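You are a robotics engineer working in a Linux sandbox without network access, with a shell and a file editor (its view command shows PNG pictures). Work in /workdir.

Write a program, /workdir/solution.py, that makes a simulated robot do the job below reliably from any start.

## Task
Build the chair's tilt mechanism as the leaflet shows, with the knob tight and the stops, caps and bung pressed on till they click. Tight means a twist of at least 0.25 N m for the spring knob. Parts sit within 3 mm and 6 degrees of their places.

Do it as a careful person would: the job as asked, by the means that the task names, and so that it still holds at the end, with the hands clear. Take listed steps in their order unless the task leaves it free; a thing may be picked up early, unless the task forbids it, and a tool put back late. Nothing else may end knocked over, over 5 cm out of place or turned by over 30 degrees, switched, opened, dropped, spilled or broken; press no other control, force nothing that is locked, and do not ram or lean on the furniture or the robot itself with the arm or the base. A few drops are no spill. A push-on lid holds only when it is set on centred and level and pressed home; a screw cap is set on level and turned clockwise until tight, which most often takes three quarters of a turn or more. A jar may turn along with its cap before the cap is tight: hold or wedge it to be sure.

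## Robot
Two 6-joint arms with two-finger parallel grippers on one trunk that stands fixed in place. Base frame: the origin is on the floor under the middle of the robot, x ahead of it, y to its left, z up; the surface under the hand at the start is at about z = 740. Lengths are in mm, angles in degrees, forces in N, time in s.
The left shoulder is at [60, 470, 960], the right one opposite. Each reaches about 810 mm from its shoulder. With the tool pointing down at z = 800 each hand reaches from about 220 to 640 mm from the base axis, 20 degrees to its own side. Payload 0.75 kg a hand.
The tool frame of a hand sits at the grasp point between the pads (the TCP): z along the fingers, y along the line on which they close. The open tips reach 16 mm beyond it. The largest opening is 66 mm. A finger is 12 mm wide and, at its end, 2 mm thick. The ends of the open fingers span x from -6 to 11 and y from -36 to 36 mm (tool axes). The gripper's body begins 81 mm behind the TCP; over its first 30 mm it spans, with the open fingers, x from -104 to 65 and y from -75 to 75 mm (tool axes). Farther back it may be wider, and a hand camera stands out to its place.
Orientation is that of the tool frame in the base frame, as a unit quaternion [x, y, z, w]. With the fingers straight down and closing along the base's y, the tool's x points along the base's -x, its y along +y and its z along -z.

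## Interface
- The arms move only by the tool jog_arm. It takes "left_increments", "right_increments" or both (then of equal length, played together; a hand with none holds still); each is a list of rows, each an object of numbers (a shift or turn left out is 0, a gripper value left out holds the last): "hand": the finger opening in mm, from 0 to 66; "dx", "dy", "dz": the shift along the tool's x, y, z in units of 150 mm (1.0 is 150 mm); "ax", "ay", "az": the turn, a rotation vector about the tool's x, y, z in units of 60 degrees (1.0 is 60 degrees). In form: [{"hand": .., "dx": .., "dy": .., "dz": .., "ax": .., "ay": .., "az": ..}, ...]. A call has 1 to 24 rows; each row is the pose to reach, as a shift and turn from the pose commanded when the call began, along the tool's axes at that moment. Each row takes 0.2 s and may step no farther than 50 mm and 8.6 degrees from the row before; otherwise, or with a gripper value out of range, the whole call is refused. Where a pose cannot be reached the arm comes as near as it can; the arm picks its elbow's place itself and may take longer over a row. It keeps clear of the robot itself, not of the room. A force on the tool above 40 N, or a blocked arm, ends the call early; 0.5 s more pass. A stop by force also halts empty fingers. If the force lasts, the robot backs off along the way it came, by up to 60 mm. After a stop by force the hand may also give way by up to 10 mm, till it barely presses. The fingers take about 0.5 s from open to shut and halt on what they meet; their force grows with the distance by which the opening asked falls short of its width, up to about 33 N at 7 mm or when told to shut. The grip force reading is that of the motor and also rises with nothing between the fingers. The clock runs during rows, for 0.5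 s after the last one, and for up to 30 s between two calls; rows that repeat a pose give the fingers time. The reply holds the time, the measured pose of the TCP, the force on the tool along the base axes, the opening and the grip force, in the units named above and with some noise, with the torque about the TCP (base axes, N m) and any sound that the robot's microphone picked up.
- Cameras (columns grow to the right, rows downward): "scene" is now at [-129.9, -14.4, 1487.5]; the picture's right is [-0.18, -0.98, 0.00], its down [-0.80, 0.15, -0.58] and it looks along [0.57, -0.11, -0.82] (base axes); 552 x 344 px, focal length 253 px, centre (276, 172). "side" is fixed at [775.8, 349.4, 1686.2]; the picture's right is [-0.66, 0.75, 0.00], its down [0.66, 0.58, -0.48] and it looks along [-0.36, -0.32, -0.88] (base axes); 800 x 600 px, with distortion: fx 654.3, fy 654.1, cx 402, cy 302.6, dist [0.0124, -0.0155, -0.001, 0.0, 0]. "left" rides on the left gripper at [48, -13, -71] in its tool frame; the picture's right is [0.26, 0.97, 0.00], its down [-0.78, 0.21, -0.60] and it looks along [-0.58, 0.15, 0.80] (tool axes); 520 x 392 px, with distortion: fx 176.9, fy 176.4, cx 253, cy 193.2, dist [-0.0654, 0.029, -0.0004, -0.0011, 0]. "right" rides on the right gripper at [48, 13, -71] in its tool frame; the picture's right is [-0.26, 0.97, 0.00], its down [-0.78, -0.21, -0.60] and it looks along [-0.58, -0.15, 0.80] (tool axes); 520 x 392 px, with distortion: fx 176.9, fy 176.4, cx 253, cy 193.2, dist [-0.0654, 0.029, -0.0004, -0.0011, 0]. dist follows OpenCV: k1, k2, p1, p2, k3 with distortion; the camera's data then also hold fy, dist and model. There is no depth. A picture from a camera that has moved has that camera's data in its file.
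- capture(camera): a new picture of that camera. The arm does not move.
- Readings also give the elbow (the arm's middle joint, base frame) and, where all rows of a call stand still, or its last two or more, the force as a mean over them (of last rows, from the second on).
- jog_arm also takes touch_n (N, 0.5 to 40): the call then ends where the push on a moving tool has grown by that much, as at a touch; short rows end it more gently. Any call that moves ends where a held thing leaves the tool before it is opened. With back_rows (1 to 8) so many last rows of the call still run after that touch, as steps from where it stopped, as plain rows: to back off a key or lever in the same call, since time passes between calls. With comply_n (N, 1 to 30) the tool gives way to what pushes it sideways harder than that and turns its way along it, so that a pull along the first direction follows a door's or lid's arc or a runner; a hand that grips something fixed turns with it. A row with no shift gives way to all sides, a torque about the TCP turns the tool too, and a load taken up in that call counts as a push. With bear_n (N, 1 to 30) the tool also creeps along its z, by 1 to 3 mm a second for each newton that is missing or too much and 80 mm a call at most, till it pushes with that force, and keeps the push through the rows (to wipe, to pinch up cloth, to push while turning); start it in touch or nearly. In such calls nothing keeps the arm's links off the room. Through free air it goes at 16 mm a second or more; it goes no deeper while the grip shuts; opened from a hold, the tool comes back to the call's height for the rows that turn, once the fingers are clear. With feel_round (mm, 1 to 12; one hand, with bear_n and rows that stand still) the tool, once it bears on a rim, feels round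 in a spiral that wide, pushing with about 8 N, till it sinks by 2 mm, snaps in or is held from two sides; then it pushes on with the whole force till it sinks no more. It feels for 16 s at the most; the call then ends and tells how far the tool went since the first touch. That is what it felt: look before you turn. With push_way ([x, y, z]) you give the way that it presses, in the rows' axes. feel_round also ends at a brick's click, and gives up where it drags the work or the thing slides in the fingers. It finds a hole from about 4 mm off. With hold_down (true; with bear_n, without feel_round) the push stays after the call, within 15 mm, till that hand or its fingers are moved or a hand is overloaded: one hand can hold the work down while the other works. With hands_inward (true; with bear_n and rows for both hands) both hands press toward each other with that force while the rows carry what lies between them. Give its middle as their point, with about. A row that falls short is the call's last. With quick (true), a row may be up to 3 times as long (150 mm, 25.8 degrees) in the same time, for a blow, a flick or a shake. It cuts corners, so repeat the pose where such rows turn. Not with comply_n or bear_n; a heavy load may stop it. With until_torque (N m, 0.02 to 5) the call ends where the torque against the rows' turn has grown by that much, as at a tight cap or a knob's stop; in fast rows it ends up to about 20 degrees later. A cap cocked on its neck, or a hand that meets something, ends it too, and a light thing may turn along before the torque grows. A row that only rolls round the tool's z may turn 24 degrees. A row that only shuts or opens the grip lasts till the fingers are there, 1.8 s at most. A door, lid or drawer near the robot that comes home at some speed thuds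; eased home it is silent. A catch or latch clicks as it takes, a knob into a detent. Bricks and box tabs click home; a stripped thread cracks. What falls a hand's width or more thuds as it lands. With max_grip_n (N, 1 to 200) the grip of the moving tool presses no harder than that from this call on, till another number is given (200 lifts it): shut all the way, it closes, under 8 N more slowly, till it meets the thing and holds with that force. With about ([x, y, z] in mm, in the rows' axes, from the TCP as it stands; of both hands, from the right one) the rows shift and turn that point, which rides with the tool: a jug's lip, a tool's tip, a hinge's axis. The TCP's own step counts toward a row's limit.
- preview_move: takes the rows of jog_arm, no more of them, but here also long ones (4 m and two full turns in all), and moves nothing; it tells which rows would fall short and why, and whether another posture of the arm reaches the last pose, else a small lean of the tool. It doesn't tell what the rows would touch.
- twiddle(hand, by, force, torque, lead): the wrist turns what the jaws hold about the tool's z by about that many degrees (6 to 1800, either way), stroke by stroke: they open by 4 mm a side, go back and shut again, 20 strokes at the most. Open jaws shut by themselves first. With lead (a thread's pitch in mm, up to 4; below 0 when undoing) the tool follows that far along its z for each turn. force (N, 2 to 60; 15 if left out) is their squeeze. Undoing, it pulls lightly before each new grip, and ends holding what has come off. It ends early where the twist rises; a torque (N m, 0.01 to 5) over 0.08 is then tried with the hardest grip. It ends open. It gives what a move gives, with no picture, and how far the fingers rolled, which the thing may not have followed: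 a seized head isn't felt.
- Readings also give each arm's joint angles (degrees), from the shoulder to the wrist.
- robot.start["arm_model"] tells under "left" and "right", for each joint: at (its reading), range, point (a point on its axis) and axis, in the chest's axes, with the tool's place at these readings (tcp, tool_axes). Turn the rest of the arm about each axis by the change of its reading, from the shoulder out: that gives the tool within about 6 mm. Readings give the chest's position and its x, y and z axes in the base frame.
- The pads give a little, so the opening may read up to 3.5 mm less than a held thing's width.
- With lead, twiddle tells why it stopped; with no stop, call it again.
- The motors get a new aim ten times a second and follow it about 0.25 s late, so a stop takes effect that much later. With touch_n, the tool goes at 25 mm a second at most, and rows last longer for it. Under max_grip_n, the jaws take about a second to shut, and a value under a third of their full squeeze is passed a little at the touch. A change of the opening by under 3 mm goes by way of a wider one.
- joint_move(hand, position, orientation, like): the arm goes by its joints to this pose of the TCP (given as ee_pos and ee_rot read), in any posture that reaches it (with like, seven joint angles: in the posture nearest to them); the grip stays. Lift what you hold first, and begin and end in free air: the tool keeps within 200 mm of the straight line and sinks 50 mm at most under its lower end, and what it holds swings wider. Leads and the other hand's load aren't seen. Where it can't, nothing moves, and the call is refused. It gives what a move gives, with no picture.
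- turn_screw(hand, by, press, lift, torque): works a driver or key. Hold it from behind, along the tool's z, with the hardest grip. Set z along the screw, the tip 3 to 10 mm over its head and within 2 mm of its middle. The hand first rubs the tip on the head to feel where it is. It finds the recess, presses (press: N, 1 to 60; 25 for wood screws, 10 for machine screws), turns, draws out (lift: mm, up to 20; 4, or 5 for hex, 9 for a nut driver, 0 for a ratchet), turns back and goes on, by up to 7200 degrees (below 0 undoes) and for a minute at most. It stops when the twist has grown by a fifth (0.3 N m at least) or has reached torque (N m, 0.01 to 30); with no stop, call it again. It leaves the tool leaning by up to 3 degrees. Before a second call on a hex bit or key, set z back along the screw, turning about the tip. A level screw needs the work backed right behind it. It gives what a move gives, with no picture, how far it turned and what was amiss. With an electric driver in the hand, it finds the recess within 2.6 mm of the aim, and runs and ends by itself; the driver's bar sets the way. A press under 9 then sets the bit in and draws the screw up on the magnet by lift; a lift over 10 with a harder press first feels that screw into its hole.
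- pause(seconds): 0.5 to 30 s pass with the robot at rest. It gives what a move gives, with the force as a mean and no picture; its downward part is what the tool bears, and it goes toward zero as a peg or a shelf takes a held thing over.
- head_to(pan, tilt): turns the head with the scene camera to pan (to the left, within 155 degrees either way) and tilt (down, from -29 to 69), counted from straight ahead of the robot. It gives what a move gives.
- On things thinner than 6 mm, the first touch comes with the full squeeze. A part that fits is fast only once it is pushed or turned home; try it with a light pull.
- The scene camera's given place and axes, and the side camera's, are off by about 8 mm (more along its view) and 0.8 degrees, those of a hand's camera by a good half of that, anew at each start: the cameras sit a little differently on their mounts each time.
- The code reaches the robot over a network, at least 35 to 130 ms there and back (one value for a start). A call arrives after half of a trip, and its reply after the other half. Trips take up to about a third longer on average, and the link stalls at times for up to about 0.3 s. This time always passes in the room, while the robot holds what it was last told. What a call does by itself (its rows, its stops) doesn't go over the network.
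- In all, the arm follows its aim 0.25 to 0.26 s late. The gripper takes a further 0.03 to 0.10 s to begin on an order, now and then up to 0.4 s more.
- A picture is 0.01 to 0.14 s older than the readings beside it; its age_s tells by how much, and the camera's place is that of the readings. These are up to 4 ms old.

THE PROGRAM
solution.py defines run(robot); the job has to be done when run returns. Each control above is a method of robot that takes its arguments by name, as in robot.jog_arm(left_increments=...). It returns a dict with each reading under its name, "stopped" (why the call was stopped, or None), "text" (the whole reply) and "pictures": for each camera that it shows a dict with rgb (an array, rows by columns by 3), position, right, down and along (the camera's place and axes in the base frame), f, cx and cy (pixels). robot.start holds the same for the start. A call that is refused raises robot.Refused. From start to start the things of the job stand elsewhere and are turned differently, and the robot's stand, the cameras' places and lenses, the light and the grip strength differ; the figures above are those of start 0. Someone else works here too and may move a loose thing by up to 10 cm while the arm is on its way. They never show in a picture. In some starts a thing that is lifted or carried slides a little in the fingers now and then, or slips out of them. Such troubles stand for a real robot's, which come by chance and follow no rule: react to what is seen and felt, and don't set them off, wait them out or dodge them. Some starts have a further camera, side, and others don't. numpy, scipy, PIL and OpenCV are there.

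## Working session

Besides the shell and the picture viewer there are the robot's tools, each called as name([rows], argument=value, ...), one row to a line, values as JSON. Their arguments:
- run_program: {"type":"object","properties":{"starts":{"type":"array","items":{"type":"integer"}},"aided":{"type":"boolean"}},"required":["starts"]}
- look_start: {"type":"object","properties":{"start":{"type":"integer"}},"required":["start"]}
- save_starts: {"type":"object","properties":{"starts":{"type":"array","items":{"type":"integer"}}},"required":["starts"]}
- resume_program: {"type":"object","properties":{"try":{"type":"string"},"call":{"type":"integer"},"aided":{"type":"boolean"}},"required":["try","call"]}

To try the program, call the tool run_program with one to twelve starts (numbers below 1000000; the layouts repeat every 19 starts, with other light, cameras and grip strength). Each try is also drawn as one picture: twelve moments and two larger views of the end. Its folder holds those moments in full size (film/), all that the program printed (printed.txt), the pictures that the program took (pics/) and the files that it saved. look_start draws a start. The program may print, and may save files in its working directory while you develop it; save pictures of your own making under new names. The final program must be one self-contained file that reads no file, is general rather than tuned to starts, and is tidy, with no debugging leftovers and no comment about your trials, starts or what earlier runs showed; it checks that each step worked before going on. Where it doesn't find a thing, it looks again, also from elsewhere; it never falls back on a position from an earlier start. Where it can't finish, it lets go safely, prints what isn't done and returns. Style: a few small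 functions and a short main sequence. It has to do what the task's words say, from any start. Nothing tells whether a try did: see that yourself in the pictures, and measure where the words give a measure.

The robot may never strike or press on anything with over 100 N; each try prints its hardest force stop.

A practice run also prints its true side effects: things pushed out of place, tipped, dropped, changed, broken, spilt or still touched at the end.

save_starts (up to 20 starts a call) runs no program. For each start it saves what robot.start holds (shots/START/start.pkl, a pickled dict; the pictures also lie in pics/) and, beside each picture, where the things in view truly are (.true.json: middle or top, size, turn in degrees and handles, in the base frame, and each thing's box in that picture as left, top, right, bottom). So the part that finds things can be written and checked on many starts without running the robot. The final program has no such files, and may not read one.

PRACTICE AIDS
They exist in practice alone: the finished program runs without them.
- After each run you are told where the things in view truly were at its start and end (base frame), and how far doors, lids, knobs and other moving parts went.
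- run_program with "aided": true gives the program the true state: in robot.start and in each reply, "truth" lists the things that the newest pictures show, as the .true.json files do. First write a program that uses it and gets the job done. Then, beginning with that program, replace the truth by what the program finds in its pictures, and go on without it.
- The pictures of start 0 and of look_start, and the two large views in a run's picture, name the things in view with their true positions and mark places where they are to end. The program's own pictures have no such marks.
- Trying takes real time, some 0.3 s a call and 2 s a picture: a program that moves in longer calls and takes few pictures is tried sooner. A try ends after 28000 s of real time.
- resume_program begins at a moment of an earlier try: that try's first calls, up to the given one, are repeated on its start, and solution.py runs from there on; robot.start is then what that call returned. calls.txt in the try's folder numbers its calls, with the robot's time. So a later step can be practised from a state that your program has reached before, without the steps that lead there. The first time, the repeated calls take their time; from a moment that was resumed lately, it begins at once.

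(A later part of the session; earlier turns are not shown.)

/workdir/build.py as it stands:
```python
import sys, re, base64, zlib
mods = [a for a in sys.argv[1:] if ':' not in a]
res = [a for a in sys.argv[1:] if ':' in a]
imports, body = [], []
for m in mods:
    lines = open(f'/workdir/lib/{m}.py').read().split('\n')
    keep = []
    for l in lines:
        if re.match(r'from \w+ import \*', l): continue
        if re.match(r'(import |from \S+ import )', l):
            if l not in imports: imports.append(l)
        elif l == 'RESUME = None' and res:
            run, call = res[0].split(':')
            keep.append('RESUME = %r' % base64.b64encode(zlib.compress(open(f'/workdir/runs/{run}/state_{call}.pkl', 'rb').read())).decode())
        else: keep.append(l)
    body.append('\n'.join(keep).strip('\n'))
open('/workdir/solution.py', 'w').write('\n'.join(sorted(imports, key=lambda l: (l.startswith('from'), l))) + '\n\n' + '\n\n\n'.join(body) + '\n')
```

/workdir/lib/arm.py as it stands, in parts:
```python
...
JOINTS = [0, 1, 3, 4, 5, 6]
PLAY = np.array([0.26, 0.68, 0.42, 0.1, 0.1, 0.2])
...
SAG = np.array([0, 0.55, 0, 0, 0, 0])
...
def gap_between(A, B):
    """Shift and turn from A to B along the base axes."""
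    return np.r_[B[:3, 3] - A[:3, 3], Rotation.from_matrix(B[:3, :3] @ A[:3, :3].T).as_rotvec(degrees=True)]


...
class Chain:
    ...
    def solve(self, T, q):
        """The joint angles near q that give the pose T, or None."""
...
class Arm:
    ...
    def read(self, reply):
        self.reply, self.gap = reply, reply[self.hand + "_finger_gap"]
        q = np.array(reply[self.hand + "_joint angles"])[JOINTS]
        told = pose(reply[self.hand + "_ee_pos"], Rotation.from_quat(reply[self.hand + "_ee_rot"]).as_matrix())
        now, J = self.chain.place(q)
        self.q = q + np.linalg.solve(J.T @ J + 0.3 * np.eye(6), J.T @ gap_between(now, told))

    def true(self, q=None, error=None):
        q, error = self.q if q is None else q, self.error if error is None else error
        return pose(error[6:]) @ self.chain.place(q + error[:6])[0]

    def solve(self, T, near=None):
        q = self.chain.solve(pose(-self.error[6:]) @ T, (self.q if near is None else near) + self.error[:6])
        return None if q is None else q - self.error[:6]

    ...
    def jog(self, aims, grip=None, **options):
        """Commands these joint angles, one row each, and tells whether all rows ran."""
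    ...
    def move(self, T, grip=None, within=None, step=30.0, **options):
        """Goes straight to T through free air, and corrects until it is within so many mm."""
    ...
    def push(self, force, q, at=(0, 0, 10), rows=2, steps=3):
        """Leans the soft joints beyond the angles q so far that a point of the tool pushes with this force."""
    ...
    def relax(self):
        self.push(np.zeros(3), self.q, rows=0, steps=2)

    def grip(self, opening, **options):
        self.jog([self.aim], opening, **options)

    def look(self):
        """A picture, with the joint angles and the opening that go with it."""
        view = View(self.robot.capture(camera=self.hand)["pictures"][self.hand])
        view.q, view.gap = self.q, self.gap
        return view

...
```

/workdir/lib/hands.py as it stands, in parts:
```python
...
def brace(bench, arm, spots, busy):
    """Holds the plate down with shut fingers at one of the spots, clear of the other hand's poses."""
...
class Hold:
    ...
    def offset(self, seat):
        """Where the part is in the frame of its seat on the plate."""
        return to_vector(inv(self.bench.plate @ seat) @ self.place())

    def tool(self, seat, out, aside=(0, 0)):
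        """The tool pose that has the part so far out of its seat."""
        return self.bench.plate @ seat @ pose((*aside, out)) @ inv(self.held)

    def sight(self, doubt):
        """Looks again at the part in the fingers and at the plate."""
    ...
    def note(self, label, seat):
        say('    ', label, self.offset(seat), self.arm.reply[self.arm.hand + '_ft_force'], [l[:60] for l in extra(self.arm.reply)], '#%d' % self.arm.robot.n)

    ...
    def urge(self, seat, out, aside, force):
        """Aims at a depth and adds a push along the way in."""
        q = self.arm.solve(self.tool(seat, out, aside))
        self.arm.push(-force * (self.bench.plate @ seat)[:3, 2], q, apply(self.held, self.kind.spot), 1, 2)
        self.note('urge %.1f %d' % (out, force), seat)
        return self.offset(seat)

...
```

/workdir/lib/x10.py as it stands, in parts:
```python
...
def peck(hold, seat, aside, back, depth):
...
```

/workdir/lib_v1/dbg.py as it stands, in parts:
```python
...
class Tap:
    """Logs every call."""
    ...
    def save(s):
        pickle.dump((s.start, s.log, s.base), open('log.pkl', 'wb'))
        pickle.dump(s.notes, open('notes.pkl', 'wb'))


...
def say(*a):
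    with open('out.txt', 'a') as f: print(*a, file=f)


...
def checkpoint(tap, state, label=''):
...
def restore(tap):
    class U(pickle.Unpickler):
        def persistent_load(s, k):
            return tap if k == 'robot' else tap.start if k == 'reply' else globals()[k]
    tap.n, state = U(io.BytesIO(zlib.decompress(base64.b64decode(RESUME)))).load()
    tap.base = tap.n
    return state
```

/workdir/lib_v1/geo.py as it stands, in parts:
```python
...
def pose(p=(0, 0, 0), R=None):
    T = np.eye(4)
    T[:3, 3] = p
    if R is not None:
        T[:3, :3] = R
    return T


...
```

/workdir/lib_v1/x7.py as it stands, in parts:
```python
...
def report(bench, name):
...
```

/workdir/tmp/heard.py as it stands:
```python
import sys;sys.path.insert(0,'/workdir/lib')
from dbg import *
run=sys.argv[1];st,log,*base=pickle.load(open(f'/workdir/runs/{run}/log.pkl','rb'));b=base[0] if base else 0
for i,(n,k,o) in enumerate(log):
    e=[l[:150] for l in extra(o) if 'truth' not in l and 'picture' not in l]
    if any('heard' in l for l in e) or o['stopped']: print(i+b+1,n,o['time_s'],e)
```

```bash
cd /workdir; cat lib/t_fr.py; sed -n 1,60p lib/x1.py | head -70; ls runs; ls dev
```

```text
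from dbg import *
import sys
st,log=pickle.load(open(f'/workdir/runs/{sys.argv[1]}/log.pkl','rb'))
class R: start=st
A={h:Arm(R,h) for h in('left','right')}
C={h:A[h].true(A[h].q+SAG) for h in A};qa={h:A[h].q+SAG for h in A}
h0=sys.argv[2];lo,hi=int(sys.argv[3]),int(sys.argv[4])
for i,(n,k,o) in enumerate(log):
    if n=='capture':
        if k['camera']==h0 and lo<=i<hi: print(i,'pic',gap_between(A[h0].true()@A[h0].mount,View(o['pictures'][h0]).place))
        continue
    for h in A:
        A[h].read(o)
        if h+'_increments' in k:
            C0=C[h]
            for r in k[h+'_increments']:
                C[h]=C0@to_pose(np.array([r[x] for x in('dx','dy','dz','ax','ay','az')])*(150,150,150,60,60,60))
                qa[h]=A[h].chain.solve(C[h],qa[h])
            if h==h0 and lo<=i<hi: print(i,len(k[h+'_increments']),o['time_s'],'aim',qa[h],'aim-q',qa[h]-A[h].q,o[h+'_ft_force'],o[h+'_ft_torque'],extra(o))
    if n=='pause' and lo<=i<hi: print('pause',qa[h0]-A[h0].q,o[h0+'_ft_force'])
from dbg import *
from world import *


def calibrate(arms, plate):
    sights = []
    for arm in arms:
        views, poses = [], []
        spot = plate[:3, 3] + Z * 20
        out = outward(arm, spot)
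        for h, p, d in ((50, -25, 230), (0, -40, 220), (-40, -25, 230), (-70, 0, 230), (-110, 35, 210), (-130, 20, 210), (-130, 45, 220)):
            for more in (0, 10, 20):
                T = viewpoint(arm, spot, out + 180 - h * arm.side, p + more * (1 if abs(h) > 90 else -1), d)
                T[2, 3] = max(T[2, 3], 875)
                if arm.posture(T) is not None:
                    poses.append(T)
                    break
        for k, T in enumerate(poses):
            arm.travel(T, 66 if k != 2 else 10, 875)
            views.append(arm.look())
        say(arm.hand, len(poses), 'mount', *arm.fit_mount(views))
        for v in views:
            seen, count, sd = lock_plate(arm, v, plate, 30)
            say(v.q, count, sd)
            if count[0] > 0.5 * count[1]:
                sights.append((arm, v.q, seen))
        park(arm)
    plate, res = fit_errors(arms, sights, plate)
    say(res, plate[:3, 3], yaw_of(plate), arms[0].error, arms[1].error)
    return plate


def run(robot):
    robot = Tap(robot)
    try:
        arms = [Arm(robot, h) for h in ('left', 'right')]
        t = thing(robot.start['truth'], 'cheek plate'); say(t)
        for a in arms: park(a)
        plate = calibrate(arms, flat(*t['centre'][:2], t['yaw']))
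        rng = np.random.default_rng(1)
        for arm in arms:
            T0 = pose((400, 50 * arm.side, 870), tool_axes(-90 * arm.side, 35))
            arm.travel(T0, height=875)
            for s in (10, 10, 5, 5, 2, 2, 1, 1, .5, .5):
                T = pose(rng.normal(size=3) * s) @ T0
                for k in range(3):
                    goal = arm.solve(T); q0 = arm.q; l0 = arm.aim - arm.q - SAG
                    arm.move(T)
                    say(s, k, gap_between(T, arm.true()), 'want', goal - q0, 'miss', arm.q - goal, 'lead', l0)
            q0 = arm.q; arm.read(robot.pause(seconds=5)); say('drift', arm.q - q0)
            park(arm)
    finally:
        robot.save()
002_start0
003_start15
004_start15
004_start2
004_start5
004_start7
005_start0
005_start15
005_start4
006_start2
007_start2
008_start2
009_start15
010_start15
011_start15
012_start15
013_start15
014_start15
015_start15
016_start15
017_start15
018_start15
019_start15
020_start15
021_start15
022_start15
023_start15
024_start15
025_start15
base0.py
bundle.py
cam15.pkl
edge.py
fing.pkl
fing.py
geo.py
kin.py
mounts.pkl
obs.pkl
obs2.pkl
obs3.pkl
sheet.py
t1.py
t10.py
t11.py
t12.py
t13.py
t14.py
t15.py
t16.py
t17.py
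t2.py
t3.py
t4.py
t5.py
t6.py
t7.py
t8.py
t9.py
viz.py
```

```bash
cd /workdir; cat > lib/x11.py <<'E'
from x10 import *


def run(robot):
    robot = Tap(robot)
    try:
        S = restore(robot)
        bench, hold, seat = S['bench'], S['hold'], S['seat']
        arm = hold.arm
        arm.move(pose(25 * Z) @ hold.tool(seat, 40))
        q0 = arm.solve(pose(25 * Z) @ hold.tool(seat, 40))
        base = q0 + SAG
        for joints in ((0, 1, 2), (3, 4, 5)):
            d = np.zeros(6); d[list(joints)] = 1
            for k in list(np.arange(0, 1.3, .15)) + list(np.arange(1.05, -1.3, -.15)) + list(np.arange(-1.05, 0.8, .15)):
                arm.jog([base + d * k] * 1)
                say('stair %.2f' % k, arm.q - q0, [arm.reply['left_joint angles'][j] for j in JOINTS])
        sign = np.array([1, 1, -1, -1, 1, 1.0])
        for k in range(12):
            goal = q0 + np.random.default_rng(k).normal(size=6) * 0.15
            aim = goal + SAG + sign * PLAY
            arm.jog([aim - sign * (2 * PLAY + 0.8)] * 2 + [aim - sign * s for s in (0.6, 0.3, 0.1, 0, 0)])
            say('rep', arm.q - goal, gap_between(arm.true(goal), arm.true())[:3])
    finally:
        robot.save()
E
python build.py geo edge parts arm world plan dbg aid hands x7 x9 x10 x11 023_start15:251
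```

```text
(no output)
```

resume_program(try="023_start15", call=251, aided=true)

```text
start 15: the program ran to its end; ended at 438 s after 89 calls; force stops 0; side effects: tilt bush0 is still touched; picture: runs/026_start15/film.png
truly, at the start (base frame, mm): cheek plate middle [410.0, -15.0, 786.0], turned -90.0 degrees; socket rocker middle [549.0, 329.0, 785.0], turned -1.0 degrees; pivot bush middle [379.0, 311.0, 776.0], turned 89.0 degrees; pivot bush middle [345.0, -263.0, 776.0], turned 90.0 degrees; pivot pin middle [270.0, -333.0, 776.0], turned -25.0 degrees; paddle lever middle [304.0, 334.0, 776.0], turned -53.0 degrees; spring seat middle [420.0, -260.0, 766.0], turned -90.0 degrees; tension spring middle [585.0, -368.0, 762.0], turned 125.0 degrees; thrust washer middle [420.0, -402.0, 764.0], turned -90.0 degrees; tilt stop middle [341.0, 334.0, 758.0], turned -4.0 degrees; tilt stop middle [429.0, 98.0, 746.0], turned 40.0 degrees; tilt stop middle [361.0, 174.0, 746.0], turned -120.0 degrees; pin cap middle [381.0, 394.0, 776.0], turned 7.0 degrees; lever cap middle [345.0, -349.0, 776.0], turned 63.0 degrees; spring knob middle [312.0, -188.0, 756.0], turned -89.0 degrees; socket bung middle [497.0, -452.0, 752.0], turned 45.0 degrees
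truly, at the end (base frame, mm): cheek plate middle [386.0, -41.0, 786.0], turned -82.0 degrees; socket rocker middle [394.0, -40.0, 781.0], turned -82.0 degrees; pivot bush middle [364.0, 42.0, 794.0], turned 44.0 degrees; pivot bush middle [345.0, -263.0, 776.0], turned 90.0 degrees; pivot pin middle [270.0, -333.0, 776.0], turned -25.0 degrees; paddle lever middle [304.0, 335.0, 776.0], turned -43.0 degrees; spring seat middle [420.0, -260.0, 766.0], turned -90.0 degrees; tension spring middle [585.0, -368.0, 762.0], turned 125.0 degrees; thrust washer middle [420.0, -402.0, 764.0], turned -90.0 degrees; tilt stop middle [477.0, -41.0, 750.0], turned 128.0 degrees; tilt stop middle [312.0, -32.0, 750.0], turned 23.0 degrees; pin cap middle [381.0, 393.0, 776.0], turned -91.0 degrees; lever cap middle [345.0, -349.0, 776.0], turned 63.0 degrees; spring knob middle [312.0, -188.0, 756.0], turned -89.0 degrees; socket bung middle [497.0, -452.0, 752.0], turned 45.0 degrees; spring board middle [390.0, -330.0, 757.0], turned -90.0 degrees
```

```bash
cd /workdir; python - <<'E'
import re
L=open('runs/026_start15/out.txt').read().split('\n')
S=[[float(x) for x in re.findall(r'-?\d+\.?\d*',l)] for l in L if l.startswith('stair')]
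n=len(S)//2
for a,b in zip(S[:n],S[n:]): print('%5.2f | %5.2f %5.2f %5.2f | %5.2f %5.2f %5.2f | %s %s'%(a[0],*a[1:4],*b[4:7],a[7:10],b[10:13]))
print('\n'.join(l for l in L if l.startswith('rep')))
E
```

```text
 0.00 | -0.27  0.42 -0.09 | -0.55 -0.16  0.63 | [44.5, 32.8, 100.4] [40.8, 30.0, 113.4]
 0.15 | -0.24  0.41 -0.09 | -0.02 -0.06  0.53 | [44.6, 32.7, 100.4] [41.3, 30.1, 113.3]
 0.30 |  0.08  0.38  0.40 | -0.23  0.16  0.67 | [44.8, 32.7, 100.9] [41.1, 30.3, 113.4]
 0.45 |  0.18  0.36  0.43 | -0.15  0.22  1.07 | [44.9, 32.7, 100.9] [41.2, 30.3, 113.8]
 0.60 |  0.21  0.35  0.52 |  0.02  0.65  1.18 | [44.9, 32.7, 101.0] [41.3, 30.8, 113.9]
 0.75 |  0.29  0.39  0.56 |  0.86  0.53  1.02 | [45.0, 32.7, 101.1] [42.2, 30.7, 113.7]
 0.90 |  0.54  0.29  0.88 |  0.92  0.57  0.98 | [45.3, 32.7, 101.3] [42.2, 30.7, 113.7]
 1.05 |  0.63  0.30  1.13 |  1.26  0.78  0.96 | [45.4, 32.7, 101.5] [42.6, 31.0, 113.7]
 1.20 |  0.89  0.35  1.29 |  1.51  0.84  0.93 | [45.7, 32.7, 101.8] [42.8, 31.0, 113.7]
 1.05 |  0.93  0.32  1.34 |  1.51  0.84  0.93 | [45.7, 32.7, 101.8] [42.8, 31.0, 113.7]
 0.90 |  0.93  0.37  1.26 |  0.67  0.74  1.05 | [45.7, 32.7, 101.8] [42.0, 31.0, 113.8]
 0.75 |  0.94  0.33  1.31 |  0.61  0.91  0.99 | [45.7, 32.7, 101.7] [41.9, 31.0, 113.8]
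 0.60 |  0.91  0.36  1.24 |  0.53  0.45  1.10 | [45.7, 32.7, 101.7] [41.9, 30.6, 113.8]
 0.45 |  0.79  0.35  1.25 |  0.57  0.23  0.96 | [45.5, 32.7, 101.7] [41.9, 30.4, 113.6]
 0.30 |  0.59  0.40  0.86 | -0.35  0.14  1.23 | [45.3, 32.7, 101.4] [41.0, 30.3, 114.0]
 0.15 |  0.57  0.36  0.77 | -0.42 -0.11  1.13 | [45.3, 32.7, 101.2] [40.9, 30.1, 113.8]
-0.00 |  0.42  0.37  0.53 | -0.42 -0.10  1.13 | [45.2, 32.7, 101.0] [40.9, 30.1, 113.8]
-0.15 |  0.26  0.14  0.21 | -0.33 -0.41  0.67 | [45.0, 32.5, 100.7] [41.0, 29.7, 113.4]
-0.30 |  0.04  0.12  0.07 | -0.04 -0.55 -0.40 | [44.8, 32.4, 100.6] [41.3, 29.6, 112.3]
-0.45 | -0.16 -0.08 -0.07 | -0.40 -0.46 -0.22 | [44.6, 32.2, 100.4] [40.9, 29.7, 112.5]
-0.60 | -0.26 -0.26 -0.09 | -0.60 -0.80 -0.25 | [44.5, 32.1, 100.4] [40.7, 29.3, 112.5]
-0.75 | -0.37 -0.24 -0.33 | -0.88 -0.76 -0.16 | [44.4, 32.1, 100.1] [40.4, 29.4, 112.6]
-0.90 | -0.59 -0.36 -0.40 | -0.45 -1.14 -0.94 | [44.2, 31.9, 100.1] [40.9, 29.0, 111.8]
-1.05 | -0.73 -0.50 -0.63 | -0.72 -1.48 -0.99 | [44.0, 31.8, 99.9] [40.6, 28.7, 111.7]
-1.20 | -0.84 -0.82 -0.75 | -0.90 -1.40 -1.06 | [43.9, 31.5, 99.7] [40.4, 28.7, 111.7]
-1.05 | -0.90 -0.91 -0.72 | -0.96 -1.46 -1.09 | [43.8, 31.5, 99.7] [40.4, 28.7, 111.7]
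-0.90 | -0.89 -0.94 -0.71 | -1.36 -1.18 -0.45 | [43.8, 31.4, 99.7] [40.0, 29.0, 112.3]
-0.75 | -0.91 -0.90 -0.73 | -0.68 -1.02 -0.43 | [43.8, 31.4, 99.8] [40.7, 29.0, 112.3]
-0.60 | -0.78 -0.95 -0.62 | -0.61 -1.14 -0.42 | [44.0, 31.4, 99.8] [40.7, 29.0, 112.3]
-0.45 | -0.70 -0.93 -0.62 | -0.90 -0.87  0.23 | [44.1, 31.4, 99.9] [40.4, 29.2, 113.0]
-0.30 | -0.41 -0.93 -0.46 | -0.14 -0.77 -0.20 | [44.3, 31.4, 100.1] [41.2, 29.4, 112.5]
-0.15 | -0.23 -0.95 -0.11 | -0.43 -0.46  0.32 | [44.5, 31.4, 100.4] [40.9, 29.7, 113.1]
 0.00 | -0.19 -0.97 -0.06 | -0.43 -0.45  0.32 | [44.6, 31.4, 100.4] [40.9, 29.7, 113.1]
 0.15 | -0.16 -0.92  0.19 |  0.22 -0.46  0.36 | [44.6, 31.4, 100.6] [41.6, 29.7, 113.1]
 0.30 |  0.31 -0.89  0.44 |  0.06  0.21  0.37 | [45.0, 31.5, 100.8] [41.4, 30.3, 113.1]
 0.45 |  0.28 -0.79  0.62 |  0.99  0.13  0.08 | [45.0, 31.5, 101.1] [42.3, 30.3, 112.8]
 0.60 |  0.37 -0.45  0.66 |  0.93  0.26  0.32 | [45.1, 31.9, 101.2] [42.3, 30.4, 113.0]
 0.75 |  0.40 -0.29  0.67 |  0.97  0.52  0.47 | [45.2, 32.0, 101.2] [42.3, 30.6, 113.2]
rep [-0.05 -0.38  0.37  0.12 -0.15  0.14] [-0.2   0.99  1.68]
rep [ 0.04 -0.67  0.62 -0.09 -0.25  0.28] [-0.93  1.34  2.83]
rep [-0.06 -0.56  0.58  0.39 -0.21  0.08] [-0.65  1.22  2.43]
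rep [ 0.05 -0.55  0.61 -0.02 -0.32  0.23] [-1.    1.3   1.92]
rep [ 0.   -0.53  0.68  0.69 -0.63 -0.24] [-0.32  0.73  2.09]
rep [ 0.08 -0.51  0.36 -0.32 -0.38  0.46] [0.14 0.42 2.68]
rep [ 0.06 -0.27  0.38  0.14 -0.3   0.02] [-0.65  0.52  0.78]
rep [-0.01 -0.21  0.1   0.06 -0.09  0.25] [ 0.32 -0.04  1.46]
rep [-0.03 -0.56  0.6  -0.08 -0.47  0.05] [0.08 1.64 2.13]
rep [-0.   -0.29  0.34  0.26 -0.47 -0.15] [0.46 0.34 1.27]
rep [-0.01 -0.43  0.4   0.   -0.42 -0.06] [0.49 0.77 2.05]
rep [ 0.11 -0.47  0.46 -0.15 -0.25  0.55] [-1.05  0.68  1.84]
```

```bash
cd /workdir; cat > lib/x11.py <<'E'
from x10 import *


def run(robot):
    robot = Tap(robot)
    try:
        S = restore(robot)
        bench, hold, seat = S['bench'], S['hold'], S['seat']
        other = bench.arms[1]
        brace(bench, other, [(62, 18, 4), (62, 25, 4)], [hold.tool(seat, 0)])
        anchor = other.q
        hold.sight(3)
        drift, goal = np.zeros(2), np.array([0.1, -0.2])
        way = -(bench.plate @ seat)[:3, 2]
        for k in range(25):
            at = peck(hold, seat, goal - drift, 16, 12)
            hold.note('peck', seat)
            drift += 0.4 * (at[:2] - goal)
            if np.linalg.norm(at[:2] - goal) < 0.6 or at[2] < 12:
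                at = hold.urge(seat, at[2] - 1.5, at[:2], 4)
                at = hold.urge(seat, at[2] - 1.5, at[:2], 5)
                if at[2] < 10.8: break
                hold.arm.relax()
        checkpoint(robot, dict(bench=bench, hold=hold, seat=seat), 'entered')
        for f in (3, 5, 5, 7, 7, 9, 9, 11, 11, 13, 15, 17):
            other.push(-18 * Z - 0.5 * f * way, anchor, (3.3, 0, 16), 0, 1)
            at = hold.urge(seat, at[2] - 1, at[:2], f)
            if 'snap' in hold.arm.reply['text']: break
        hold.arm.relax()
        other.push(-14 * Z, anchor, (3.3, 0, 16), 0, 1)
        hold.sight(6)
        hold.note('seen', seat)
        report(bench, 'bush')
        q = hold.arm.q
        for f in (-2, -4, -6, -8):
            hold.arm.push(-f * (bench.plate @ seat)[:3, 2], q)
            hold.note('pull %d' % f, seat)
    finally:
        robot.save()
E
python build.py geo edge parts arm world plan dbg aid hands x7 x9 x10 x11 023_start15:251
```

```text
(no output)
```

resume_program(try="023_start15", call=251, aided=true)

```text
start 15: the program ran to its end; ended at 471 s after 86 calls; force stops 0; side effects: tilt base is still touched; tilt bush0 is still touched; picture: runs/027_start15/film.png
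truly, at the start (base frame, mm): cheek plate middle [410.0, -15.0, 786.0], turned -90.0 degrees; socket rocker middle [549.0, 329.0, 785.0], turned -1.0 degrees; pivot bush middle [379.0, 311.0, 776.0], turned 89.0 degrees; pivot bush middle [345.0, -263.0, 776.0], turned 90.0 degrees; pivot pin middle [270.0, -333.0, 776.0], turned -25.0 degrees; paddle lever middle [304.0, 334.0, 776.0], turned -53.0 degrees; spring seat middle [420.0, -260.0, 766.0], turned -90.0 degrees; tension spring middle [585.0, -368.0, 762.0], turned 125.0 degrees; thrust washer middle [420.0, -402.0, 764.0], turned -90.0 degrees; tilt stop middle [341.0, 334.0, 758.0], turned -4.0 degrees; tilt stop middle [429.0, 98.0, 746.0], turned 40.0 degrees; tilt stop middle [361.0, 174.0, 746.0], turned -120.0 degrees; pin cap middle [381.0, 394.0, 776.0], turned 7.0 degrees; lever cap middle [345.0, -349.0, 776.0], turned 63.0 degrees; spring knob middle [312.0, -188.0, 756.0], turned -89.0 degrees; socket bung middle [497.0, -452.0, 752.0], turned 45.0 degrees
truly, at the end (base frame, mm): cheek plate middle [386.0, -41.0, 786.0], turned -82.0 degrees; socket rocker middle [394.0, -40.0, 781.0], turned -82.0 degrees; pivot bush middle [369.0, 8.0, 770.0], turned 45.0 degrees; pivot bush middle [345.0, -263.0, 776.0], turned 90.0 degrees; pivot pin middle [270.0, -333.0, 776.0], turned -25.0 degrees; paddle lever middle [304.0, 335.0, 776.0], turned -43.0 degrees; spring seat middle [420.0, -260.0, 766.0], turned -90.0 degrees; tension spring middle [585.0, -368.0, 762.0], turned 125.0 degrees; thrust washer middle [420.0, -402.0, 764.0], turned -90.0 degrees; tilt stop middle [477.0, -41.0, 750.0], turned 128.0 degrees; pin cap middle [381.0, 393.0, 776.0], turned -91.0 degrees; lever cap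 middle [345.0, -349.0, 776.0], turned 63.0 degrees; spring knob middle [312.0, -188.0, 756.0], turned -89.0 degrees; socket bung middle [497.0, -452.0, 752.0], turned 45.0 degrees; spring board middle [390.0, -330.0, 757.0], turned -90.0 degrees; tilt mechanism leaflet middle [680.0, -21.0, 873.0], turned -87.0 degrees
```

```bash
cd /workdir; cut -c1-170 runs/027_start15/out.txt
```

```text
brace right 2.148925899085802 (62, 18, 4) 120 0
   plate [ 1.4  -0.23 -0.13  0.11 -0.12 -0.18] (140, 142) [0.16 0.8  0.46 0.42 0.41 0.2 ]
   braced [ 1.3  -0.31  0.71 -0.16  0.07  0.04] [-4.2, -2.7, 21.2]
   plate [-2.05 -1.65 -0.55  0.06  0.33  0.13] (114, 138) [0.2  0.44 0.34 0.27 0.32 0.08]
   refine bush [ 0.    0.2  -0.71 -0.01  0.16  0.02] (55, 57) [0.33]
     peck [ 0.97  2.22 13.93  0.51 -0.1   0.11] [-4.6, 5.8, 1.6] [] #258
     peck [ 0.57  0.7  12.69  0.28 -0.08  0.04] [-4.8, 6.8, 2.0] [] #259
     peck [ 0.08  0.44 12.1   0.49 -0.33  0.11] [-5.7, 6.2, 2.9] [] #260
     peck [-0.42  0.63 12.36  0.4  -0.04 -0.04] [-4.8, 6.2, 2.9] [] #261
     peck [ 0.74 -0.05 12.34  0.29 -0.13 -0.11] [-5.2, 6.4, 2.2] [] #262
     peck [-0.48 -1.02 12.92  0.25 -0.02  0.11] [-5.1, 8.6, 2.7] [] #263
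     peck [ 0.62 -0.17 12.49  0.5  -0.18  0.11] [-4.8, 5.2, 2.2] [] #264
     urge 11.0 4 [ 1.27  0.41 12.    0.19  0.01 -0.11] [-5.7, 9.6, -0.3] [] #265
     urge 10.5 5 [ 1.45  0.47 12.08  0.35  0.09  0.32] [-4.9, 10.3, 0.5] [] #266
     peck [ 0.33  0.42 12.74  0.45 -0.31  0.25] [-4.5, 6.0, 2.6] [] #268
     peck [-1.22  0.58 13.04  0.37  0.01  0.22] [-5.5, 6.4, 1.6] [] #269
     peck [ 0.49 -0.22 12.69  0.27 -0.11 -0.02] [-4.8, 6.6, 2.4] [] #270
     urge 11.2 4 [ 0.89  0.25 12.02  0.14 -0.07 -0.07] [-3.0, 7.9, -0.7] [] #271
     urge 10.5 5 [ 1.12  0.37 12.03  0.1   0.06 -0.04] [-5.6, 11.4, -1.3] [] #272
     peck [-0.12  0.38 13.77  0.44 -0.22  0.23] [-4.7, 6.2, 2.4] [] #274
     peck [ 0.86 -0.35 12.62  0.34 -0.3   0.09] [-4.6, 6.1, 1.5] [] #275
     peck [ 0.66 -0.05 12.43  0.45 -0.11 -0.14] [-4.7, 5.6, 2.2] [] #276
     urge 10.9 4 [ 1.26  0.6  12.05  0.07  0.35  0.12] [-6.6, 11.3, -1.6] [] #277
     urge 10.6 5 [ 1.08  0.67 11.87 -0.03  0.19  0.24] [-3.5, 9.7, -2.7] [] #278
     peck [-0.51  0.23 12.26  0.38 -0.2   0.18] [-4.4, 6.7, 2.2] [] #280
     peck [-0.65 -0.05 12.46  0.44  0.04 -0.01] [-5.5, 7.6, 3.5] [] #281
     peck [-0.5  -0.96 14.64  0.25 -0.01  0.05] [-4.3, 5.7, 2.2] [] #282
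     peck [ 0.5  -0.28 12.94  0.39 -0.22  0.18] [-5.1, 5.9, 1.4] [] #283
     urge 11.4 4 [ 1.2   0.71 11.95  0.43 -0.02 -0.05] [-3.9, 7.5, -2.6] [] #284
     urge 10.5 5 [ 1.25  0.65 11.97  0.29  0.07 -0.06] [-4.7, 10.5, -1.9] [] #285
     peck [-0.41 -0.95 13.    0.41 -0.12  0.09] [-5.1, 6.8, 3.2] [] #287
     peck [ 1.09 -0.69 13.35  0.06 -0.38 -0.09] [-5.5, 6.3, 2.2] [] #288
     peck [ 0.18 -0.53 12.76  0.1  -0.18  0.07] [-6.2, 6.9, 1.8] [] #289
     urge 11.3 4 [ 1.23  0.41 12.01  0.11 -0.2  -0.04] [-0.8, 6.7, -1.6] [] #290
     urge 10.5 5 [ 1.16  0.47 11.93  0.25 -0.07  0.12] [-5.0, 8.4, -1.9] [] #291
     peck [ 1.22 -0.48 14.26  0.33 -0.2   0.04] [-4.5, 6.1, 2.7] [] #293
     peck [-0.52  1.2  13.19  0.36 -0.03  0.25] [-4.8, 6.7, 1.7] [] #294
     peck [-0.09 -0.14 12.28  0.41 -0.16  0.09] [-5.2, 6.8, 3.0] [] #295
     urge 10.8 4 [ 1.12  0.53 12.03  0.08 -0.02  0.08] [-0.5, 5.2, -2.7] [] #296
     urge 10.5 5 [ 1.08  0.61 11.93  0.26  0.1   0.18] [-5.6, 10.5, -3.0] [] #297
     peck [ 0.34 -0.75 12.91  0.23 -0.11  0.19] [-6.0, 5.5, 2.2] [] #299
     urge 11.4 4 [ 1.14  0.67 11.97  0.43 -0.14 -0.02] [-2.1, 7.4, -1.9] [] #300
     urge 10.5 5 [ 1.22  0.67 11.87  0.44 -0.11  0.  ] [-5.7, 11.0, -2.2] [] #301
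     peck [-0.31 -0.07 12.6   0.31 -0.23  0.17] [-4.4, 6.6, 3.3] [] #303
     urge 11.1 4 [ 0.86  0.87 11.45  0.33 -0.02  0.05] [-3.9, 7.8, -1.5] [] #304
     urge 10.0 5 [ 0.85  0.84 11.46  0.26  0.01  0.04] [-3.4, 9.8, -2.2] [] #305
CHECKPOINT 306 entered
     urge 10.5 3 [ 1.09  1.54 11.67  0.42 -0.1   0.11] [-2.6, 6.8, -2.1] [] #308
     urge 10.7 5 [ 1.12  1.39 11.71  0.26  0.01  0.12] [-6.4, 11.0, -1.8] [] #310
     urge 10.7 5 [ 1.13  1.24 11.67  0.16  0.14  0.21] [-6.0, 10.8, -2.5] [] #312
     urge 10.7 7 [ 1.07  1.29 11.66 -0.09 -0.01  0.16] [-2.9, 11.0, -1.0] [] #314
     urge 10.7 7 [ 0.9   1.3  11.54 -0.01 -0.07  0.14] [-1.8, 8.3, -2.6] [] #316
     urge 10.5 9 [ 0.66  0.96 10.55  0.26 -0.1   0.18] [-3.4, 9.4, -5.2] [] #318
     urge 9.6 9 [ 0.69  0.92 10.24  0.26 -0.14  0.12] [-1.3, 9.3, -7.1] [] #320
     urge 9.2 11 [ 1.39  0.82  9.23  0.62 -0.29  0.24] [-2.6, 11.0, -5.9] [] #322
     urge 8.2 11 [ 1.4   0.73  8.74  0.62 -0.34  0.31] [-4.2, 13.0, -7.7] [] #324
     urge 7.7 13 [ 1.41  0.81  8.2   0.51 -0.28  0.16] [-3.9, 13.0, -6.0] [] #326
     urge 7.2 15 [ 1.94  0.85  7.01  0.72 -0.37 -0.  ] [-4.5, 14.7, -6.1] [] #328
     urge 6.0 17 [ 2.85  1.12  4.82  0.89 -0.47 -0.05] [-5.9, 18.8, -5.8] [] #330
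   plate [ 1.14  2.24 -0.04 -0.08  0.43  0.28] (99, 123) [0.21 0.59 0.32 0.34 0.28 0.13]
   refine bush [-0.17  0.12 -0.33 -0.02  0.    0.03] (18, 22) [0.08]
     seen [ 0.42 -0.98  5.84  0.64 -0.42 -0.02] [0.4, -0.2, -1.9] [] #333
TRUE bush [-47.92 -10.43  30.  ] 12.0 88 [758.0, 782.0] plate [386.0, -41.0, 786.0] -82.0
TRUE bush [214.13 -71.5   36.  ] 172.0 91 [764.0, 788.0] plate [386.0, -41.0, 786.0] -82.0
     pull -2 [-0.   -0.51  6.83  0.73 -0.49  0.15] [-0.2, -2.2, -0.1] [] #334
     pull -4 [-0.15 -0.67  7.2   0.79 -0.5   0.38] [-0.9, -2.9, 1.1] [] #335
     pull -6 [-0.7  -0.65  8.43  0.7  -0.18  0.3 ] [-1.4, -3.0, 2.6] [] #336
     pull -8 [-0.75 -0.61  8.75  0.49 -0.14  0.31] [1.1, -7.2, 2.6] [] #337
```

```bash
cd /workdir; cat > lib/x11.py <<'E'
from x10 import *


def run(robot):
    robot = Tap(robot)
    try:
        S = restore(robot)
        bench, hold, seat = S['bench'], S['hold'], S['seat']
        arm, other = bench.arms
        anchor = other.q
        way = -(bench.plate @ seat)[:3, 2]
        at = hold.offset(seat)
        for f in (5, 8, 10, 12, 14, 16):
            other.push(-18 * Z - 0.5 * f * way, anchor, (3.3, 0, 16), 0, 1)
            at = hold.urge(seat, at[2] - 1, at[:2], f)
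            if at[2] < 8: break
        arm.relax()
        arm.look(); report(bench, 'bush')
        arm.grip(30)
        arm.look(); report(bench, 'bush')
        arm.move(hold.tool(seat, 22, (2, 0)), within=1.5)
        arm.grip(14)
        arm.look(); report(bench, 'bush')
        for out in (19, 16, 13, 11, 9, 7):
            arm.move(hold.tool(seat, out, (2, 0)), trust=0)
            hold.note(out, seat)
            if hold.offset(seat)[2] > out + 3: break
        arm.look(); report(bench, 'bush')
        at = hold.offset(seat)
        for f in (3, 5, 7, 9, 11, 13, 15, 18, 21):
            other.push(-18 * Z - 0.5 * f * way, anchor, (3.3, 0, 16), 0, 1)
            at = hold.urge(seat, at[2] - 1, at[:2], f)
            arm.look(); report(bench, 'bush')
            if 'snap' in hold.arm.reply['text']: break
    finally:
        robot.save()
E
python build.py geo edge parts arm world plan dbg aid hands x7 x9 x10 x11 027_start15:306
```

```text
(no output)
```

resume_program(try="027_start15", call=306, aided=true)

```text
start 15: the program ran to its end; ended at 479 s after 53 calls; force stops 0; side effects: tilt base is still touched; picture: runs/028_start15/film.png
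truly, at the start (base frame, mm): cheek plate middle [410.0, -15.0, 786.0], turned -90.0 degrees; socket rocker middle [549.0, 329.0, 785.0], turned -1.0 degrees; pivot bush middle [379.0, 311.0, 776.0], turned 89.0 degrees; pivot bush middle [345.0, -263.0, 776.0], turned 90.0 degrees; pivot pin middle [270.0, -333.0, 776.0], turned -25.0 degrees; paddle lever middle [304.0, 334.0, 776.0], turned -53.0 degrees; spring seat middle [420.0, -260.0, 766.0], turned -90.0 degrees; tension spring middle [585.0, -368.0, 762.0], turned 125.0 degrees; thrust washer middle [420.0, -402.0, 764.0], turned -90.0 degrees; tilt stop middle [341.0, 334.0, 758.0], turned -4.0 degrees; tilt stop middle [429.0, 98.0, 746.0], turned 40.0 degrees; tilt stop middle [361.0, 174.0, 746.0], turned -120.0 degrees; pin cap middle [381.0, 394.0, 776.0], turned 7.0 degrees; lever cap middle [345.0, -349.0, 776.0], turned 63.0 degrees; spring knob middle [312.0, -188.0, 756.0], turned -89.0 degrees; socket bung middle [497.0, -452.0, 752.0], turned 45.0 degrees
truly, at the end (base frame, mm): cheek plate middle [386.0, -41.0, 786.0], turned -82.0 degrees; socket rocker middle [394.0, -40.0, 781.0], turned -82.0 degrees; pivot bush middle [370.0, 16.0, 755.0], turned 104.0 degrees; pivot bush middle [345.0, -263.0, 776.0], turned 90.0 degrees; pivot pin middle [270.0, -333.0, 776.0], turned -25.0 degrees; paddle lever middle [304.0, 335.0, 776.0], turned -43.0 degrees; spring seat middle [420.0, -260.0, 766.0], turned -90.0 degrees; tension spring middle [585.0, -368.0, 762.0], turned 125.0 degrees; thrust washer middle [420.0, -402.0, 764.0], turned -90.0 degrees; tilt stop middle [477.0, -41.0, 750.0], turned 128.0 degrees; pin cap middle [381.0, 393.0, 776.0], turned -91.0 degrees; lever cap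 middle [345.0, -349.0, 776.0], turned 63.0 degrees; spring knob middle [312.0, -188.0, 756.0], turned -89.0 degrees; socket bung middle [497.0, -452.0, 752.0], turned 45.0 degrees; spring board middle [390.0, -330.0, 757.0], turned -90.0 degrees; tilt mechanism leaflet middle [680.0, -21.0, 873.0], turned -87.0 degrees
```

```bash
cd /workdir; cut -c1-130 runs/028_start15/out.txt | grep -v 'TRUE bush \[2'; python tmp/heard.py 028_start15
```

```text
     urge 10.5 5 [ 1.    1.41 11.48  0.42 -0.12  0.09] [-3.5, 8.5, -3.2] [] #308
     urge 10.5 8 [ 0.85  1.31 11.43  0.08 -0.13  0.13] [-5.7, 14.5, -1.7] [] #310
     urge 10.4 10 [ 0.71  1.21 11.36  0.31 -0.07  0.29] [-5.6, 14.8, -3.2] [] #312
     urge 10.4 12 [ 1.12  0.83 10.07  0.61 -0.23  0.38] [-3.6, 11.6, -5.8] [] #314
     urge 9.1 14 [ 1.41  0.92  9.08  0.81 -0.18  0.12] [-4.3, 14.7, -7.2] [] #316
     urge 8.1 16 [ 2.37  0.79  7.54  0.55 -0.22 -0.05] [-6.7, 19.2, -7.6] [] #318
TRUE bush [-50.89 -10.02  31.  ] 11.0 88 [759.0, 783.0] plate [386.0, -41.0, 786.0] -82.0
TRUE bush [-68.14 -10.62  15.  ] 184.0 180 [744.0, 767.0] plate [386.0, -41.0, 786.0] -82.0
TRUE bush [-68.14 -10.62  15.  ] 184.0 180 [744.0, 766.0] plate [386.0, -41.0, 786.0] -82.0
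     19 [ 2.15 -0.09 20.29 -0.1  -0.15  0.07] [-5.8, 6.5, 2.9] [] #326
     16 [ 3.39  1.23 16.13 -0.07 -0.31  0.  ] [-4.6, 6.1, 3.6] [] #327
     13 [ 3.62  1.77 13.61 -0.06 -0.33  0.04] [-5.2, 7.0, 3.2] [] #328
     11 [ 3.92  2.93 12.23 -0.04 -0.27 -0.01] [-6.0, 6.0, 3.0] [] #329
     9 [ 4.08  3.56 10.12  0.07 -0.34  0.04] [-4.7, 6.9, 3.0] [] #330
     7 [ 4.05  3.22  8.09 -0.01 -0.41 -0.1 ] [-5.4, 6.9, 4.5] [] #331
TRUE bush [-59.66  -7.77  15.  ] 186.0 180 [744.0, 767.0] plate [386.0, -41.0, 786.0] -82.0
     urge 7.1 3 [ 7.03  2.43  4.28 -0.17 -0.28  0.03] [-2.4, 3.8, 0.5] [] #334
TRUE bush [-58.67  -7.91  15.  ] 186.0 180 [744.0, 767.0] plate [386.0, -41.0, 786.0] -82.0
     urge 3.3 5 [ 9.35 -0.21 -0.36 -0.07 -0.35 -0.28] [-2.3, 4.2, -2.3] [] #337
TRUE bush [-58.67  -7.91  15.  ] 186.0 180 [744.0, 767.0] plate [386.0, -41.0, 786.0] -82.0
     urge -1.4 7 [ 9.58 -0.05 -0.27  0.11 -0.11 -0.29] [-3.1, 9.8, -1.9] [] #340
TRUE bush [-58.67  -7.91  15.  ] 186.0 180 [744.0, 767.0] plate [386.0, -41.0, 786.0] -82.0
     urge -1.3 9 [10.47 -0.53 -0.33  0.01 -0.06  0.05] [-2.5, 10.0, -1.2] [] #343
TRUE bush [-58.67  -7.91  15.  ] 186.0 180 [744.0, 767.0] plate [386.0, -41.0, 786.0] -82.0
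     urge -1.3 11 [11.26 -0.04 -0.33 -0.08  0.09  0.2 ] [-3.0, 13.7, -2.4] [] #346
TRUE bush [-58.67  -7.91  15.  ] 186.0 180 [744.0, 767.0] plate [386.0, -41.0, 786.0] -82.0
     urge -1.3 13 [11.8   1.27 -0.02 -0.04  0.06  0.07] [-0.4, 14.1, -0.6] [] #349
TRUE bush [-58.67  -7.91  15.  ] 186.0 180 [744.0, 767.0] plate [386.0, -41.0, 786.0] -82.0
     urge -1.0 15 [11.92  1.78  0.01  0.35  0.1   0.17] [-4.0, 17.1, -3.1] [] #352
TRUE bush [-58.67  -7.91  15.  ] 186.0 180 [744.0, 767.0] plate [386.0, -41.0, 786.0] -82.0
     urge -1.0 18 [12.83  3.32 -0.2   0.08 -0.14 -0.05] [-3.3, 20.5, -2.3] [] #355
TRUE bush [-58.67  -7.91  15.  ] 186.0 180 [744.0, 767.0] plate [386.0, -41.0, 786.0] -82.0
     urge -1.2 21 [13.27  3.1  -0.24  0.25 -0.06  0.17] [-7.5, 26.8, -3.6] [] #358
TRUE bush [-58.67  -7.91  15.  ] 186.0 180 [744.0, 767.0] plate [386.0, -41.0, 786.0] -82.0
```

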